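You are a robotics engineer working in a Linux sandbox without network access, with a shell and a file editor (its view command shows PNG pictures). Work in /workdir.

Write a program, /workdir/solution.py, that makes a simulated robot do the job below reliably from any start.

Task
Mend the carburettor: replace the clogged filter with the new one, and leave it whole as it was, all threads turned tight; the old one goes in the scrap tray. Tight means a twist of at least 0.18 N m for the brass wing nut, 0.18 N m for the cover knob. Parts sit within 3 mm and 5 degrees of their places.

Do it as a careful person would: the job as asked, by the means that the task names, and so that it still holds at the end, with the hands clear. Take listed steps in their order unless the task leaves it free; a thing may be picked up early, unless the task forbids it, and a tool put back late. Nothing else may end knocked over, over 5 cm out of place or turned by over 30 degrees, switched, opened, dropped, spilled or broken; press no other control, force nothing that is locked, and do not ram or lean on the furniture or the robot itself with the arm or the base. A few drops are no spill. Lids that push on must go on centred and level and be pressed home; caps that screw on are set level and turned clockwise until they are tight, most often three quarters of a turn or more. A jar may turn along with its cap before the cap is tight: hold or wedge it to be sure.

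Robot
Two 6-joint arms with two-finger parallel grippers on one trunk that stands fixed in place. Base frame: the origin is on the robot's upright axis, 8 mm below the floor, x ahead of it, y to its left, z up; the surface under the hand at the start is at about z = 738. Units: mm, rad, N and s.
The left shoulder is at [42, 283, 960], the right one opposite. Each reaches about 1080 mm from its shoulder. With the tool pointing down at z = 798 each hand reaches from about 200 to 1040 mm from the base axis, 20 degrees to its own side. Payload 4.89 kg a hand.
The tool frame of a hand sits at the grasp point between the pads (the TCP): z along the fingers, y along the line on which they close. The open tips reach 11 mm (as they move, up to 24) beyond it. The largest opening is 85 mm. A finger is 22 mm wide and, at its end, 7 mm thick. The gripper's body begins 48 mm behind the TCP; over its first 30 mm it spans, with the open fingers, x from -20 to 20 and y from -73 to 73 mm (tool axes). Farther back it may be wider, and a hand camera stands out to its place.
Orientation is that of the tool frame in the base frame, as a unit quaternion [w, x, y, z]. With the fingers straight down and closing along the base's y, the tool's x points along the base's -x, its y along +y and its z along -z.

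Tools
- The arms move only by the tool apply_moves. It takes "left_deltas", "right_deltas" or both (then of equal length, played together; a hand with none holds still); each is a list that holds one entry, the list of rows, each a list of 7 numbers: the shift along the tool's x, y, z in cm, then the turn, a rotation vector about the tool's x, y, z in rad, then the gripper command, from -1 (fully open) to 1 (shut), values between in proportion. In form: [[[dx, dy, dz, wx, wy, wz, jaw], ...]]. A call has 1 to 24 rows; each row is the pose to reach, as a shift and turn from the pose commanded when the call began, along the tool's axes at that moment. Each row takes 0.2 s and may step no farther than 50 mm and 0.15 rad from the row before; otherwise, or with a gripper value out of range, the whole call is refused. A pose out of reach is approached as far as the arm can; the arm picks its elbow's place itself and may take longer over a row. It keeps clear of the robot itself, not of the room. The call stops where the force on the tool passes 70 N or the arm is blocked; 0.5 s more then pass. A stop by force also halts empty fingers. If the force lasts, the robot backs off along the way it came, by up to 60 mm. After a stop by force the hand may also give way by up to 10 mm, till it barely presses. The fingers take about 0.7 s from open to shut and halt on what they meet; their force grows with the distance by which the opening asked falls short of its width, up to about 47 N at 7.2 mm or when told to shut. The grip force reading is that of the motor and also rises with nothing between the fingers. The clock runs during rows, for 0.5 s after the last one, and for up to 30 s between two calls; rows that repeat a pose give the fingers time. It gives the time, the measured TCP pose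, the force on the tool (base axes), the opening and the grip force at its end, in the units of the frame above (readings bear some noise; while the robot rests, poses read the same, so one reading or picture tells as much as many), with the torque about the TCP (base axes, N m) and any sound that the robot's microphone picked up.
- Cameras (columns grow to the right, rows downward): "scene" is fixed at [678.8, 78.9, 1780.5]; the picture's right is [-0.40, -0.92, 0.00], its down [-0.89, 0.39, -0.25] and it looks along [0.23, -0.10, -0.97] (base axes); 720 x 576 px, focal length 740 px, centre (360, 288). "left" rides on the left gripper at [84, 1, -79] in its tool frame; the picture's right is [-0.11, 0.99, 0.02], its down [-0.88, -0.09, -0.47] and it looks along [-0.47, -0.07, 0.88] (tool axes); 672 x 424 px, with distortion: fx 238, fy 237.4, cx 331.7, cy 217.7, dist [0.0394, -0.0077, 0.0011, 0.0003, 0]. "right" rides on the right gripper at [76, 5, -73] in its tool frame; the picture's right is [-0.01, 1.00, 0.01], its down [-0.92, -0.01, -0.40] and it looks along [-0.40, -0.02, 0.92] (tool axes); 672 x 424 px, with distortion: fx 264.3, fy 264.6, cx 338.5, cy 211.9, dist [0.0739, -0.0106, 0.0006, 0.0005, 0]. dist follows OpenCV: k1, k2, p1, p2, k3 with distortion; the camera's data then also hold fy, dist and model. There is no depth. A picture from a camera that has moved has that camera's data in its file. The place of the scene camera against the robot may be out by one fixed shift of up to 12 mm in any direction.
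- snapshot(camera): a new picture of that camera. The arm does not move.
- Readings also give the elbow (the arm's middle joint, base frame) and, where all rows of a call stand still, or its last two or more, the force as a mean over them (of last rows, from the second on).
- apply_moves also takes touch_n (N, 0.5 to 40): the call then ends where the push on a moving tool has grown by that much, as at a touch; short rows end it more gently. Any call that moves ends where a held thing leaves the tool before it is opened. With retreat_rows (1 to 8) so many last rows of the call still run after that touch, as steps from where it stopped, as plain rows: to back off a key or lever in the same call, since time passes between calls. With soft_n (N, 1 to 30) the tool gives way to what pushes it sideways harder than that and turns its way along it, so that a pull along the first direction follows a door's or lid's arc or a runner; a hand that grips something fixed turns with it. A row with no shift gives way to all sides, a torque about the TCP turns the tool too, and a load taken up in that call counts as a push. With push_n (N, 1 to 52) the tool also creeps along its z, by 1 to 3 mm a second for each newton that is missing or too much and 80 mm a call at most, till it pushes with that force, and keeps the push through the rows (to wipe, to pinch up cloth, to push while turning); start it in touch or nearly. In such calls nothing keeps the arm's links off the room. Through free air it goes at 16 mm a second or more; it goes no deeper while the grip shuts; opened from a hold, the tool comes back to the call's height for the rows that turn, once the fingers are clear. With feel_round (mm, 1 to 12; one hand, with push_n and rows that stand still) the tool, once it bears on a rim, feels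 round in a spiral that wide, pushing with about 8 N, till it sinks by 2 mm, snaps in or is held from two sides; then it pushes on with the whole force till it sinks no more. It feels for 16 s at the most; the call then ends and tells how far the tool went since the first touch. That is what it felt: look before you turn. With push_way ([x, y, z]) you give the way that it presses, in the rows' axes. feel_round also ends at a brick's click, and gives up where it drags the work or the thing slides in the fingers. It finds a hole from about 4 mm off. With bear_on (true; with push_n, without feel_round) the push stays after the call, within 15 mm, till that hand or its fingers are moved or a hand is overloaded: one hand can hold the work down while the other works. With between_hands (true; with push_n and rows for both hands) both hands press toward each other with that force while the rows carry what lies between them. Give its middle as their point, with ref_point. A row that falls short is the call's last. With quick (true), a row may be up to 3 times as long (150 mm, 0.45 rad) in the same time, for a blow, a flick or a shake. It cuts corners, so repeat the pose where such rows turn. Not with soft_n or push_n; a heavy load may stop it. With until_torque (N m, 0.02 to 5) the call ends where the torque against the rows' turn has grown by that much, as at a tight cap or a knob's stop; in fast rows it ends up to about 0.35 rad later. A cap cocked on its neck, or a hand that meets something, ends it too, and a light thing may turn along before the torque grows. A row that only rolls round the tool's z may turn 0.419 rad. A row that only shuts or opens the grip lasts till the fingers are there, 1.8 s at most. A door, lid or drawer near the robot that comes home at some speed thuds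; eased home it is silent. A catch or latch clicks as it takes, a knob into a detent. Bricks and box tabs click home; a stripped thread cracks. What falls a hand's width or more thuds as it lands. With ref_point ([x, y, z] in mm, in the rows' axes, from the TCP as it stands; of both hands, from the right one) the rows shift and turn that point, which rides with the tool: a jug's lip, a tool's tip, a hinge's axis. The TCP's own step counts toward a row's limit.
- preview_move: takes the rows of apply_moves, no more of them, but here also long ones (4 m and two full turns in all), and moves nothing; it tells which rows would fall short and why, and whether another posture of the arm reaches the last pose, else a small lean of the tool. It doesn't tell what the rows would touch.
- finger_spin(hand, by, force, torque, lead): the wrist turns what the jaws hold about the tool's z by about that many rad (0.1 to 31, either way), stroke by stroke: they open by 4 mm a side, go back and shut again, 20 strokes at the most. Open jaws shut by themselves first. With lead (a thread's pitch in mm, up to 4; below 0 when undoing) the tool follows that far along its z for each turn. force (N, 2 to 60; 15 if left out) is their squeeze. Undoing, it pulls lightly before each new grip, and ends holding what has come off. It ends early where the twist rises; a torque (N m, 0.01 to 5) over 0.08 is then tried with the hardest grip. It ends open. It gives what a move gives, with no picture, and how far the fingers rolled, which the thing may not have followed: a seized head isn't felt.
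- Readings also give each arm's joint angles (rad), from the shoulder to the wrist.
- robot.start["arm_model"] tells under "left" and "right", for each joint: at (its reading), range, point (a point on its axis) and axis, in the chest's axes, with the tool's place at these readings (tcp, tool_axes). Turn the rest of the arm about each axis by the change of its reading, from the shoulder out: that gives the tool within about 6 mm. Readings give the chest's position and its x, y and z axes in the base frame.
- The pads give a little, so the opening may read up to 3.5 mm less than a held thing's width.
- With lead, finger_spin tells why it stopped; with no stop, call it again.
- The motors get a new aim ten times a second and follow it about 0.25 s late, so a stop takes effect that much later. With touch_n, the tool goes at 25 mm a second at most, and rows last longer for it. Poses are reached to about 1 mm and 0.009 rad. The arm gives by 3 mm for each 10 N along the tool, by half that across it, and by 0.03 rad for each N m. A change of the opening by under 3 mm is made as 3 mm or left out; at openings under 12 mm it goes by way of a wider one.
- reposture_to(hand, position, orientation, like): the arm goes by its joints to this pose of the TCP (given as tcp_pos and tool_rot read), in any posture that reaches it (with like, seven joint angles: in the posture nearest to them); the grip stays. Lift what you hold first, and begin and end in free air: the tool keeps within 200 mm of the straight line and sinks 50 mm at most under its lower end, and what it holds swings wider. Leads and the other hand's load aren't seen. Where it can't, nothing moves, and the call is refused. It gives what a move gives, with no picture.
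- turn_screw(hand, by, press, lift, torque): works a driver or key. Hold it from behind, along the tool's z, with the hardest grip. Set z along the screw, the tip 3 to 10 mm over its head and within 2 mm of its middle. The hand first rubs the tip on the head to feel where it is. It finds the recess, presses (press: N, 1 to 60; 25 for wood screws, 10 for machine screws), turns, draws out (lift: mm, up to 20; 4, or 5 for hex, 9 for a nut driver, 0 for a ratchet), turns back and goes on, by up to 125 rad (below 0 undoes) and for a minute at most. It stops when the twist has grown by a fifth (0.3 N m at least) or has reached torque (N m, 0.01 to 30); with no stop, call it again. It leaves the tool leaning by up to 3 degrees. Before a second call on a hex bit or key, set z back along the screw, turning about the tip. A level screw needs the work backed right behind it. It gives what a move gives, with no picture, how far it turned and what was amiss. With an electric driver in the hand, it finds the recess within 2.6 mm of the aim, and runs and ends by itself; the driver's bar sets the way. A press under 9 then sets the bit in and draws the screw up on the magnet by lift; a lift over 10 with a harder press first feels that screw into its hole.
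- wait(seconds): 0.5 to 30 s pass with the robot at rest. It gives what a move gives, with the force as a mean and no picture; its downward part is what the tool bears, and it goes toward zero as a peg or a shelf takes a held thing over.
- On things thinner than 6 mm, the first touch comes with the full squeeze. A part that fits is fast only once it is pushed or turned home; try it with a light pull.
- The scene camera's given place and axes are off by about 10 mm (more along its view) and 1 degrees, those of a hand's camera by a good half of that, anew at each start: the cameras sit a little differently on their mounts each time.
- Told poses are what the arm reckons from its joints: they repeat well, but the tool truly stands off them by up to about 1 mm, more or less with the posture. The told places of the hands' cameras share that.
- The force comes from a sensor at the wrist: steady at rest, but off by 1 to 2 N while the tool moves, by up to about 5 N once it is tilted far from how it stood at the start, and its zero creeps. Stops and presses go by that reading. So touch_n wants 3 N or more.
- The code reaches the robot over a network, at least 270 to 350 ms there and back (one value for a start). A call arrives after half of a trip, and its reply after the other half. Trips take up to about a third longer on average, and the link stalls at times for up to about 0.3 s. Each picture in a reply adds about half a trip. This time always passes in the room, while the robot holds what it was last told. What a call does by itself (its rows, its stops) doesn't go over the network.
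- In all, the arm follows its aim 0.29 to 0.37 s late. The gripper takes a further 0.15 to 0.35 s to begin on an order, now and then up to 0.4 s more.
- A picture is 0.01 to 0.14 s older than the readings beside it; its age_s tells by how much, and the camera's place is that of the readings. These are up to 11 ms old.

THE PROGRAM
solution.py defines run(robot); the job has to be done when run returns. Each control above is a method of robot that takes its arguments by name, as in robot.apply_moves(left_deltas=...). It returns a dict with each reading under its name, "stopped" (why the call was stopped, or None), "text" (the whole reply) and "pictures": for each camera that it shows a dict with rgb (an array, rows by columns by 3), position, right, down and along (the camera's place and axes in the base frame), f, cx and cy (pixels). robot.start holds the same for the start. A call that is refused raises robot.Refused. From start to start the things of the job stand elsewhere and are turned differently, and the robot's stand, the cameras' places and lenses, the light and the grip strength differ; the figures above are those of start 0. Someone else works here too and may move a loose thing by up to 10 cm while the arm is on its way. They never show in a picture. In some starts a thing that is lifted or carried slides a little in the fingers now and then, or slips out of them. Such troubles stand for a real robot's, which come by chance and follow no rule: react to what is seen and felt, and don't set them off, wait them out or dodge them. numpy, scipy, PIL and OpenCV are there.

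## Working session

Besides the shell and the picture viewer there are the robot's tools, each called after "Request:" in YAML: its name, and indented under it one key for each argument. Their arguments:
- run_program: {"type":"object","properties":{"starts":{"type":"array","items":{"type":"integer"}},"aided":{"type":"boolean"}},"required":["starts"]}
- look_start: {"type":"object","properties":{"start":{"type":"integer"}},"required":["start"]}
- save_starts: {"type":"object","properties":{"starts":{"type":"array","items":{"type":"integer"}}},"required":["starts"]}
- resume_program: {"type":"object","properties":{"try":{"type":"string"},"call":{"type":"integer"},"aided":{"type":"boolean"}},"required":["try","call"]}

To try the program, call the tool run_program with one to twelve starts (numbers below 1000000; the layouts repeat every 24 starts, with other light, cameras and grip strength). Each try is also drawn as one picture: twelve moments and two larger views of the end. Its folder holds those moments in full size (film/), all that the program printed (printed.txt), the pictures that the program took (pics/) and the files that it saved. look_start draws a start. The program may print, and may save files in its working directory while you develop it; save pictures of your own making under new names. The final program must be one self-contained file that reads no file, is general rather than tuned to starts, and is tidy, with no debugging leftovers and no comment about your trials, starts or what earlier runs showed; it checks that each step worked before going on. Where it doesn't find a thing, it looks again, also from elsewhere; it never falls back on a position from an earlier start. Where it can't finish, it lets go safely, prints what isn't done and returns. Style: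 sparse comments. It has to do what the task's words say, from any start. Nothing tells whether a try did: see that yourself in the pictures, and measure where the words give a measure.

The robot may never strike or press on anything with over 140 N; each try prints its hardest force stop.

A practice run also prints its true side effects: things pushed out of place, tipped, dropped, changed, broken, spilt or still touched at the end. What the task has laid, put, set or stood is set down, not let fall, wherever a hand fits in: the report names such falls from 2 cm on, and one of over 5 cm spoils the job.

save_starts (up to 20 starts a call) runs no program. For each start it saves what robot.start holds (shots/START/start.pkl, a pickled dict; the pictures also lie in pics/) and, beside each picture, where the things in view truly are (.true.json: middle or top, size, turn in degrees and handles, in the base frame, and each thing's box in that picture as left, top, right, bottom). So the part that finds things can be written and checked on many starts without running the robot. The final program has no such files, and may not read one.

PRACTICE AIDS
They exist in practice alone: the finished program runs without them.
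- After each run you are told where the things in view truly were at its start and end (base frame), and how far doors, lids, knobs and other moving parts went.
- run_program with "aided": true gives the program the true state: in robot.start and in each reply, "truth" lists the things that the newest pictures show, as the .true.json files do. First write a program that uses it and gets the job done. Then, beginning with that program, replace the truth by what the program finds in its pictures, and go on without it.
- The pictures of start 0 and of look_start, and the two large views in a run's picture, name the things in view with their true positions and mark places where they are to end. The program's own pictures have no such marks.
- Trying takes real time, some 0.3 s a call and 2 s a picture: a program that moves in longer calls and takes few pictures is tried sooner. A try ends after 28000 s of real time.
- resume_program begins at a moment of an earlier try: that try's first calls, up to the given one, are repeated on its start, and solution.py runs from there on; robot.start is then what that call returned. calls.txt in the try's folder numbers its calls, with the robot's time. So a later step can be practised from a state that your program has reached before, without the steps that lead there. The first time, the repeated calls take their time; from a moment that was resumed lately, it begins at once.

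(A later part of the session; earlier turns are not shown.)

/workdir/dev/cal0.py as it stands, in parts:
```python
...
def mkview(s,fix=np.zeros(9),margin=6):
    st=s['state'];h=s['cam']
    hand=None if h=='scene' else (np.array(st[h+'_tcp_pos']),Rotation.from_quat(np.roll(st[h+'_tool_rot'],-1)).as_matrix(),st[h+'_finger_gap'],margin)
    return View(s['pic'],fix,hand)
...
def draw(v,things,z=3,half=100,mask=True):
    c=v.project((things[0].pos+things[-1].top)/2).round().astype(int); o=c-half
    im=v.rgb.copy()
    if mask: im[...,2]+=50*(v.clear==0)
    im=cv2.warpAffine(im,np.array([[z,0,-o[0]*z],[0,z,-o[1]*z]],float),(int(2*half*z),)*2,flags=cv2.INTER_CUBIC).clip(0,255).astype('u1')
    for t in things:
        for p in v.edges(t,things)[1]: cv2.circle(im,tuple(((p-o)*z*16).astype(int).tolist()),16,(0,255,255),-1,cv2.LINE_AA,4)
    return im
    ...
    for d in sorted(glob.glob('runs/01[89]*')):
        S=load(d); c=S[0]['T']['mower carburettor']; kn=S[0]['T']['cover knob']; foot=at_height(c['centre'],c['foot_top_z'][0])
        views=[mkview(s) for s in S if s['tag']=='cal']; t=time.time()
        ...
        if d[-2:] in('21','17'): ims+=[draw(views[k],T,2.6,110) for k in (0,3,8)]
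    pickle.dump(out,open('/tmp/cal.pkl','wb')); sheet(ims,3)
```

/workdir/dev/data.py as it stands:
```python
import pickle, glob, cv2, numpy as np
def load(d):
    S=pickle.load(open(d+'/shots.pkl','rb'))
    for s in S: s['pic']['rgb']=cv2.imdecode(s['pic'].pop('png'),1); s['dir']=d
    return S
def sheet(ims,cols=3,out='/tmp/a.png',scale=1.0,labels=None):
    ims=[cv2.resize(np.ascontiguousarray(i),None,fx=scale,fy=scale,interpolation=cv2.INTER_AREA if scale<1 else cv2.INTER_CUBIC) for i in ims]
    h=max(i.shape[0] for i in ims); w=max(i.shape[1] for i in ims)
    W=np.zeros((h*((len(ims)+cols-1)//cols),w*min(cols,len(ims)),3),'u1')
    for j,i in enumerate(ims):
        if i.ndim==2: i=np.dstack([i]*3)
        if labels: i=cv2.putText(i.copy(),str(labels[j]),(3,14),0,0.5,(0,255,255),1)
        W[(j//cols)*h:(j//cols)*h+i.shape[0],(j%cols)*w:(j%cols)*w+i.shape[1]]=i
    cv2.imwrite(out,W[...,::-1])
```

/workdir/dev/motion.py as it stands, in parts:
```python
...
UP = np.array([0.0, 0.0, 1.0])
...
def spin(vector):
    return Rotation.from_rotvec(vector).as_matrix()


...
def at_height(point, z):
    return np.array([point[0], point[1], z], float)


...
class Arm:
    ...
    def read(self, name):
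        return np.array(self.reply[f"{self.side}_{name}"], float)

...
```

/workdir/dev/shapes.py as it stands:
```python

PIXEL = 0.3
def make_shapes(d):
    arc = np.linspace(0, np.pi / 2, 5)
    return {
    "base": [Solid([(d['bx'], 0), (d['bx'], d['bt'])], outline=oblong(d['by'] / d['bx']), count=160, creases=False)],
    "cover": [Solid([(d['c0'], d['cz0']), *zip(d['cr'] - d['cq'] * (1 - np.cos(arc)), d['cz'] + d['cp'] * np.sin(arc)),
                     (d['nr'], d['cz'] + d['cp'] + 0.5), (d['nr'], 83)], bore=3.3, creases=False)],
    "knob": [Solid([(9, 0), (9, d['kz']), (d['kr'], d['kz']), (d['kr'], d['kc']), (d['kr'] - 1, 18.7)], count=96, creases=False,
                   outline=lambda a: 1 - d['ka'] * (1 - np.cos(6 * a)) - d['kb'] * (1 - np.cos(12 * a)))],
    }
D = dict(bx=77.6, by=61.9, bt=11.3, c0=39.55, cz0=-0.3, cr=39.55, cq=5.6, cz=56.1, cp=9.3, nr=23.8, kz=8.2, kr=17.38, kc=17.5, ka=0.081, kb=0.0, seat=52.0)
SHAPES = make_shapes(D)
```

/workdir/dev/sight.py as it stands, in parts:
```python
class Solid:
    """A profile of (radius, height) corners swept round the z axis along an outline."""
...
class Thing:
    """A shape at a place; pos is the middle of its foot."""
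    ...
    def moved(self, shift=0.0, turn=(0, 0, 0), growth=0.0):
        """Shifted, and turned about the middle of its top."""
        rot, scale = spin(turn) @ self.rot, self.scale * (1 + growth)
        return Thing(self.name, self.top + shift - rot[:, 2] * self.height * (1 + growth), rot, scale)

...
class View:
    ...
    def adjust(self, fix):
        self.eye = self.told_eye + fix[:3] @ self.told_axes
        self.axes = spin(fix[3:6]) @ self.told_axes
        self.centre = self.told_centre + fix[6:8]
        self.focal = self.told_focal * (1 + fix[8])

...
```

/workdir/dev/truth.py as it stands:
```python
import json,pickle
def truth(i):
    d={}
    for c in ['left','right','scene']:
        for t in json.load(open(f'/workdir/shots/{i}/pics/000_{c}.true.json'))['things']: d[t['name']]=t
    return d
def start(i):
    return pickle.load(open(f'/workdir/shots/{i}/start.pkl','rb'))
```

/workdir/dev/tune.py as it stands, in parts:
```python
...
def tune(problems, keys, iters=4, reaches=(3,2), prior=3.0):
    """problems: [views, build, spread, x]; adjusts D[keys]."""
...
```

```bash
cd /workdir && python - <<'EOF'
import sys; sys.path.insert(0,'dev')
from truth import *
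import numpy as np
R=[]
for i in range(40):
    T=truth(i); c=T['mower carburettor'];v=T['air filter cover'];k=T['cover knob'];f=T.get('new filter')
    if f is None or f['tilt']>1: continue
    z=c['foot_top_z'][0]
    R.append([*c['size'],v['foot_top_z'][0]-z,v['foot_top_z'][1]-z,v['size'][0],v['size'][2],k['size'][0],k['size'][2],f['size'][0],f['size'][2]])
R=np.array(R); R=np.unique(R,axis=0); s=R[:,:3].sum(1)/425
for j,n in enumerate('bx by h seat ctop cd ch kd kh fd fh'.split()):
    p=np.polyfit(s,R[:,j],1); print(n,'ratio %.2f sd %.2f'%((R[:,j]/s).mean(),(R[:,j]/s).std()),'lin',p.round(1))
print(np.sort(s).round(3))
EOF
cat > /tmp/t.py <<'EOF'
__name__='x'
exec(open('dev/cal0.py').read()); exec(open('dev/tune.py').read())
src=open('dev/shapes.py').read().replace("(d['bx'], 0)","(d['bx']+d['bw'], d['b0'])").replace("seat=52.0","seat=52.0,b0=0,bw=0"); exec(src)
def assembly2(views,foot,s0,yaw,x):
    for v in views: v.adjust(np.r_[x[:6],x[13:16]])
    s=s0+x[10]; p=foot+x[6:9]; R=spin(UP*(yaw+x[9]))
    return [Thing('base',p,R,s),Thing('cover',p+UP*D['seat']*s,scale=s),Thing('knob',p+UP*(135*s+x[12]),spin(UP*x[11]),s)]
cal=pickle.load(open('/tmp/cal.pkl','rb')); P=[]
for d,(f0,x) in cal.items():
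    S=load(d); c=S[0]['T']['mower carburettor']; foot=at_height(c['centre'],c['foot_top_z'][0])
    views=[mkview(s,np.r_[x[:6],x[13:16]],2) for s in S if s['tag']=='cal']
    x[6:11]=0
    P.append([views,lambda x,a=(views,foot,sum(c['size'])/425,np.radians(c['yaw'])):assembly2(*a,x),[4,4,4,.008,.008,.008,3,3,.1,.1,.0005,9,1.5,1,1,.005],x])
keys=dict(bx=1,by=1,bt=1,b0=1,bw=1,c0=1,cz0=1,cr=1,cq=1,cz=1,cp=1,nr=1,kz=1,kr=1,kc=1,ka=.03)
tune(P,keys,6)
ims=[]
for p in (P[10],P[8]):
    T=p[1](p[3])
    for k in (0,8,6): ims.append(draw(p[0][k],[T[0]],3.4,85,False))
sheet(ims,3)
EOF
python /tmp/t.py
```

```text
bx ratio 154.96 sd 0.20 lin [ 1.55e+02 -1.00e-01]
by ratio 124.11 sd 0.23 lin [125.   -0.9]
h ratio 145.94 sd 0.20 lin [144.9   1. ]
seat ratio 51.84 sd 0.35 lin [52.  -0.2]
ctop ratio 135.00 sd 0.37 lin [133.1   1.9]
cd ratio 79.37 sd 0.31 lin [81.1 -1.6]
ch ratio 83.26 sd 0.25 lin [82.2  1. ]
kd ratio 33.18 sd 0.33 lin [34.1 -0.9]
kh ratio 18.56 sd 0.30 lin [17.1  1.4]
fd ratio 59.98 sd 0.25 lin [61.8 -1.7]
fh ratio 51.74 sd 0.31 lin [51.6  0.1]
[0.899 0.904 0.904 0.911 0.92  0.925 0.936 0.936 0.953 0.96  0.981 0.981
 0.981 0.986 1.    1.    1.007 1.014 1.045 1.047]
0 mad 0.258 [0.9  0.86 0.92]
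1 mad 0.246 [0.92 0.87 0.92]
2 mad 0.243 [0.93 0.87 0.92]
3 mad 0.241 [0.93 0.87 0.92]
4 mad 0.241 [0.93 0.88 0.92]
5 mad 0.242 [0.93 0.88 0.92]
{'bx': 77.201, 'by': 61.697, 'bt': 12.496, 'b0': 2.431, 'bw': -0.591, 'c0': 39.279, 'cz0': 0.613, 'cr': 39.336, 'cq': 5.464, 'cz': 55.641, 'cp': 10.731, 'nr': 23.705, 'kz': 8.478, 'kr': 17.243, 'kc': 17.921, 'ka': 0.082}
```

View /tmp/a.png

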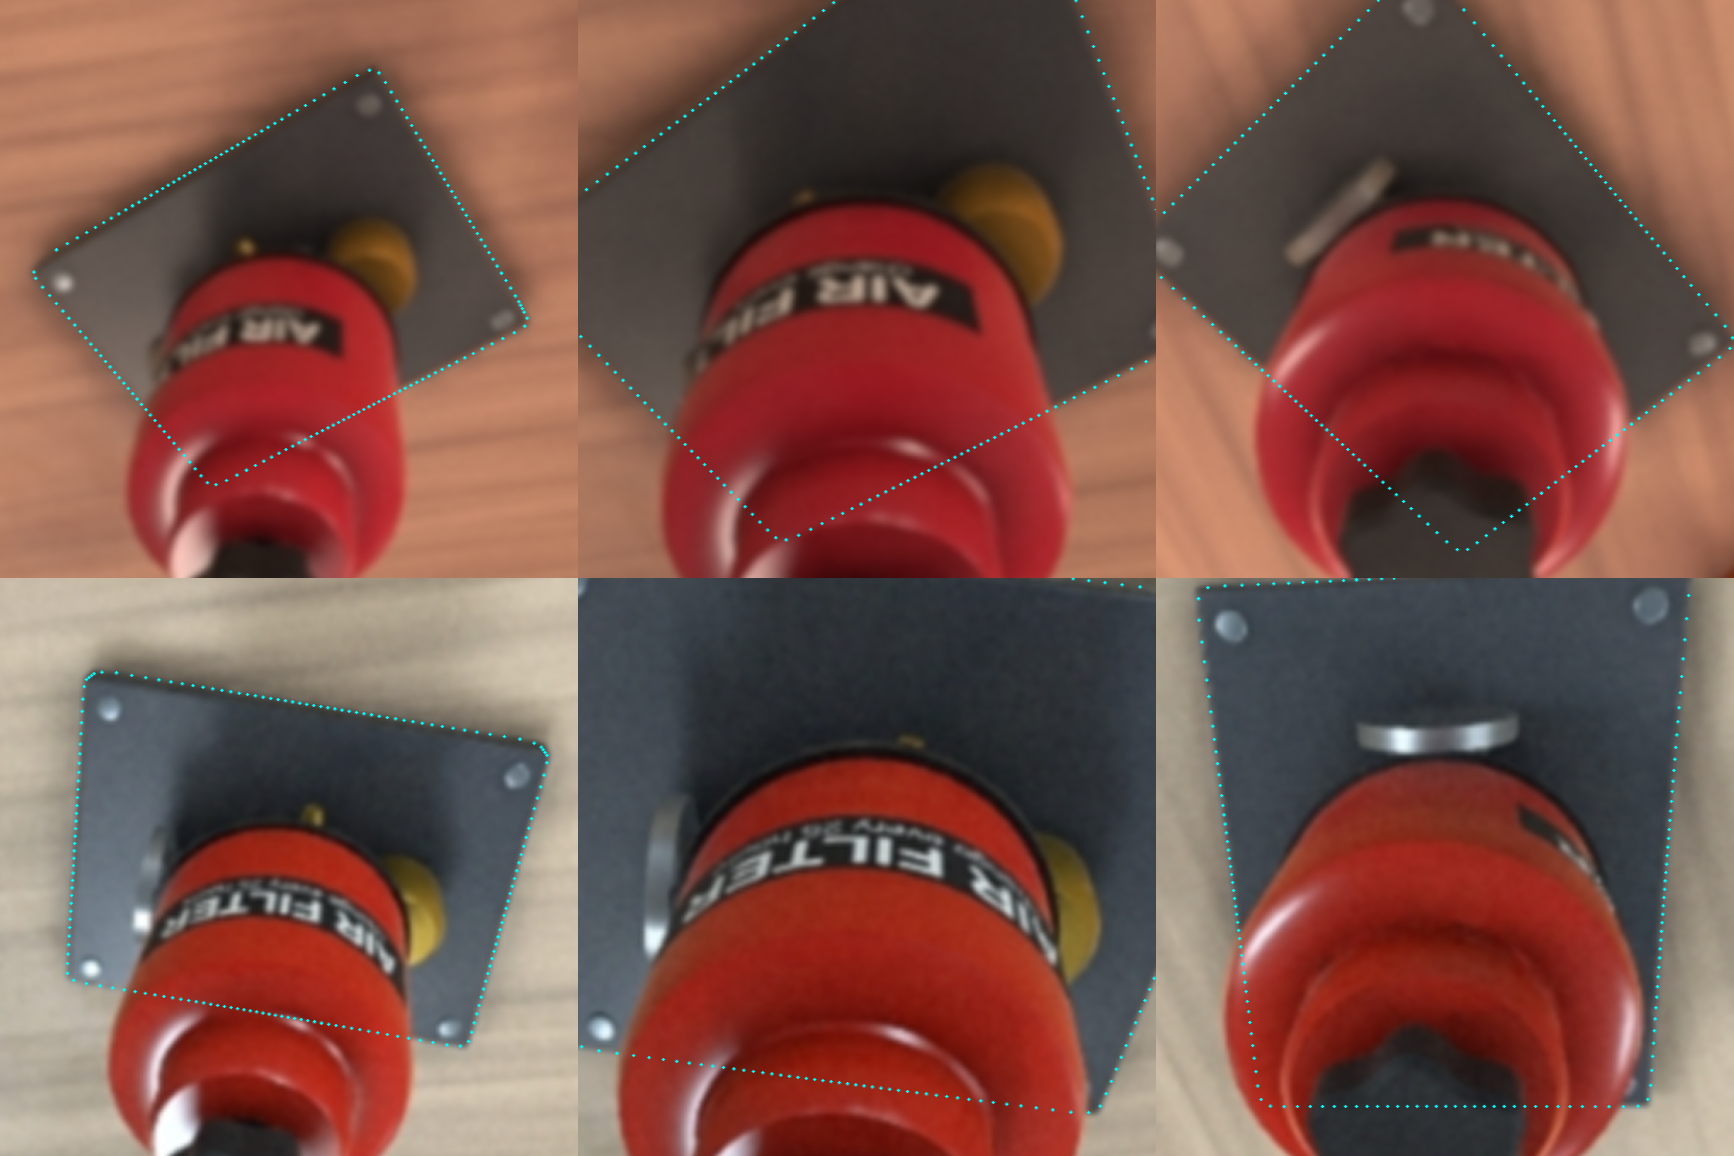

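```bash
cd /workdir && python - <<'EOF'
import re
s=open('dev/shapes.py').read()
s=s.replace("(d['bx'], 0)","(d['bx']+d['bw'], d['b0'])").replace("count=160, creases=False)],","count=160, creases=False)] + [Solid([(d['sr'], d['bt']), (d['sr'], d['st'])], count=16, shift=(i * d['sx'], j * d['sy'], 0), creases=False) for i in (-1, 1) for j in (-1, 1) if d['sr']],")
s=re.sub(r"D = dict\(.*\)","D = dict(bx=77.2, by=61.7, bt=12.5, b0=2.4, bw=-0.6, c0=39.3, cz0=0.6, cr=39.3, cq=5.5, cz=55.6, cp=10.7, nr=23.7, kz=8.5, kr=17.24, kc=17.9, ka=0.082, kb=0.0, seat=52.0, sr=3.8, st=14, sx=68, sy=52.5)",s)
open('dev/shapes.py','w').write(s)
EOF
cat > /tmp/t.py <<'EOF'
__name__='x'
exec(open('dev/cal0.py').read()); exec(open('dev/tune.py').read())
G=float(sys.argv[1]); 
if sys.argv[2]=='0': D['sr']=0
def assembly2(views,foot,s0,yaw,x):
    for v in views: v.adjust(np.r_[x[:6],x[13:16]])
    s=s0+x[10]; p=foot+x[6:9]; R=spin(UP*(yaw+x[9]))
    return [Thing('base',p,R,s),Thing('cover',p+UP*D['seat']*s,scale=s),Thing('knob',p+UP*(135*s+x[12]),spin(UP*x[11]),s)]
cal=pickle.load(open('/tmp/cal.pkl','rb')); P=[]
for d,(f0,x) in cal.items():
    S=load(d); c=S[0]['T']['mower carburettor']; foot=at_height(c['centre'],c['foot_top_z'][0])
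    for s in S: s['pic']['rgb']=(s['pic']['rgb']/128.)**G*128/G
    views=[mkview(s,np.r_[x[:6],x[13:16]],2) for s in S if s['tag']=='cal']
    x[6:11]=0
    P.append([views,lambda x,a=(views,foot,sum(c['size'])/425,np.radians(c['yaw'])):assembly2(*a,x),[4,4,4,.008,.008,.008,3,3,.1,.1,.0005,9,1.5,1,1,.005],x])
keys=dict(bx=1,by=1,bt=1,b0=1,bw=1,c0=1,cz0=1,cr=1,cq=1,cz=1,cp=1,nr=1,kz=1,kr=1,kc=1,ka=.03)
if D['sr']: keys.update(sr=1,st=1,sx=1,sy=1)
tune(P,keys,4)
R=[];E=[]
for p in P:
    p[2][8]=15;p[2][10]=.05; x,q,n=fit(*p[:3],[2,2,1.5],p[3]); R.append([x[8],x[10]*100]); T=p[1](x)
    for v in p[0]:
        v.blockers=T[1:]; E.append(np.hypot(*fit([v],lambda y:[T[0].moved([y[0],y[1],0],UP*y[2])],[3,3,.05],[2,1.5])[0][:2]))
print(sys.argv[1:],np.mean(R,0),np.std(R,0),np.sqrt(np.mean(np.square(E).reshape(-1,9),0)))
EOF
export OMP_NUM_THREADS=1 OPENBLAS_NUM_THREADS=1; (python /tmp/t.py 1 0 |tail -3; python /tmp/t.py 1 1|tail -3) > /tmp/o1 & (python /tmp/t.py 2 0|tail -3; python /tmp/t.py 0.5 1|tail -3) >/tmp/o2; wait; cat /tmp/o1 /tmp/o2
```

```text
3 mad 0.241 [0.93 0.88 0.92]
{'bx': 77.189, 'by': 61.696, 'bt': 12.53, 'b0': 2.26, 'bw': -0.69, 'c0': 39.266, 'cz0': 0.637, 'cr': 39.339, 'cq': 5.776, 'cz': 55.391, 'cp': 11.353, 'nr': 23.704, 'kz': 8.564, 'kr': 17.236, 'kc': 18.038, 'ka': 0.082}
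['1', '0'] [-1.1   0.32] [1.3  0.45] [0.37 0.37 0.32 0.24 0.31 0.34 0.37 0.5  0.6 ]
3 mad 0.253 [0.91 0.88 0.92]
{'bx': 77.049, 'by': 61.562, 'bt': 13.118, 'b0': 2.687, 'bw': -0.459, 'c0': 39.26, 'cz0': 0.661, 'cr': 39.323, 'cq': 5.748, 'cz': 55.504, 'cp': 11.186, 'nr': 23.696, 'kz': 8.509, 'kr': 17.238, 'kc': 17.966, 'ka': 0.082, 'sr': 3.968, 'st': 14.8, 'sx': 68.179, 'sy': 52.689}
['1', '1'] [-0.95  0.28] [1.19 0.39] [0.3  0.26 0.21 0.2  0.22 0.22 0.38 0.43 0.44]
3 mad 0.224 [0.89 0.88 0.78]
{'bx': 77.372, 'by': 61.9, 'bt': 12.358, 'b0': 1.97, 'bw': -0.657, 'c0': 39.124, 'cz0': 0.923, 'cr': 39.246, 'cq': 5.56, 'cz': 55.715, 'cp': 11.094, 'nr': 23.664, 'kz': 8.415, 'kr': 17.411, 'kc': 17.924, 'ka': 0.083}
['2', '0'] [-0.97  0.29] [1.3  0.43] [0.28 0.3  0.24 0.19 0.26 0.21 0.31 0.41 0.61]
3 mad 0.275 [0.91 0.85 0.91]
{'bx': 77.058, 'by': 61.539, 'bt': 12.932, 'b0': 2.584, 'bw': -0.448, 'c0': 39.351, 'cz0': 0.459, 'cr': 39.428, 'cq': 5.865, 'cz': 55.174, 'cp': 11.38, 'nr': 23.751, 'kz': 8.328, 'kr': 17.216, 'kc': 17.761, 'ka': 0.08, 'sr': 4.004, 'st': 14.668, 'sx': 68.243, 'sy': 52.736}
['0.5', '1'] [-0.88  0.25] [1.16 0.39] [0.34 0.29 0.21 0.21 0.22 0.23 0.43 0.47 0.46]
```

```bash
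cd /workdir && python - <<'EOF'
import sys; sys.path.insert(0,'dev')
from data import *
ims=[]
for d in sorted(glob.glob('runs/019*')):
    S=load(d); T=S[-1]['T']
    print(d[9:],T['scrap tray']['size'],T['scrap tray/top']['size'],T['scrap tray/top']['top'][2]-T['scrap tray']['foot_top_z'][0],T['air cleaner board']['size'],T['mower carburettor']['size'][0], T.get('air cleaner leaflet',{}).get('size'))
    if d[-2:] in ('t9','21','t7','17'): ims+=[S[k]['pic']['rgb'] for k in (20,21,23)]
sheet(ims,3,scale=0.8)
EOF
```

```text
start15 [156.0, 134.0, 27.0] [144.0, 122.0] 4.0 [249.0, 199.0, 10.0] 157.0 [420.0, 193.0, 265.0]
start16 [163.0, 129.0, 30.0] [151.0, 117.0] 5.0 [229.0, 194.0, 9.0] 149.0 [420.0, 193.0, 265.0]
start17 [150.0, 140.0, 27.0] [139.0, 127.0] 4.0 [253.0, 194.0, 10.0] 139.0 [420.0, 193.0, 265.0]
start18 [157.0, 139.0, 26.0] [145.0, 126.0] 3.0 [223.0, 210.0, 9.0] 148.0 [420.0, 193.0, 265.0]
start19 [163.0, 122.0, 28.0] [151.0, 111.0] 4.0 [255.0, 190.0, 9.0] 148.0 [420.0, 193.0, 265.0]
start2 [151.0, 125.0, 30.0] [139.0, 113.0] 4.0 [232.0, 189.0, 9.0] 145.0 [420.0, 193.0, 265.0]
start20 [160.0, 134.0, 27.0] [148.0, 122.0] 4.0 [238.0, 186.0, 9.0] 152.0 [420.0, 193.0, 265.0]
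start21 [151.0, 121.0, 30.0] [140.0, 109.0] 4.0 [253.0, 188.0, 10.0] 153.0 [420.0, 193.0, 265.0]
start4 [155.0, 129.0, 29.0] [143.0, 117.0] 4.0 [240.0, 190.0, 9.0] 141.0 [420.0, 193.0, 265.0]
start7 [164.0, 129.0, 29.0] [152.0, 117.0] 4.0 [252.0, 208.0, 9.0] 153.0 [420.0, 193.0, 265.0]
start8 [164.0, 123.0, 28.0] [152.0, 112.0] 4.0 [257.0, 194.0, 9.0] 156.0 [420.0, 193.0, 265.0]
start9 [160.0, 122.0, 30.0] [148.0, 110.0] 5.0 [229.0, 191.0, 8.0] 149.0 [420.0, 193.0, 265.0]
```

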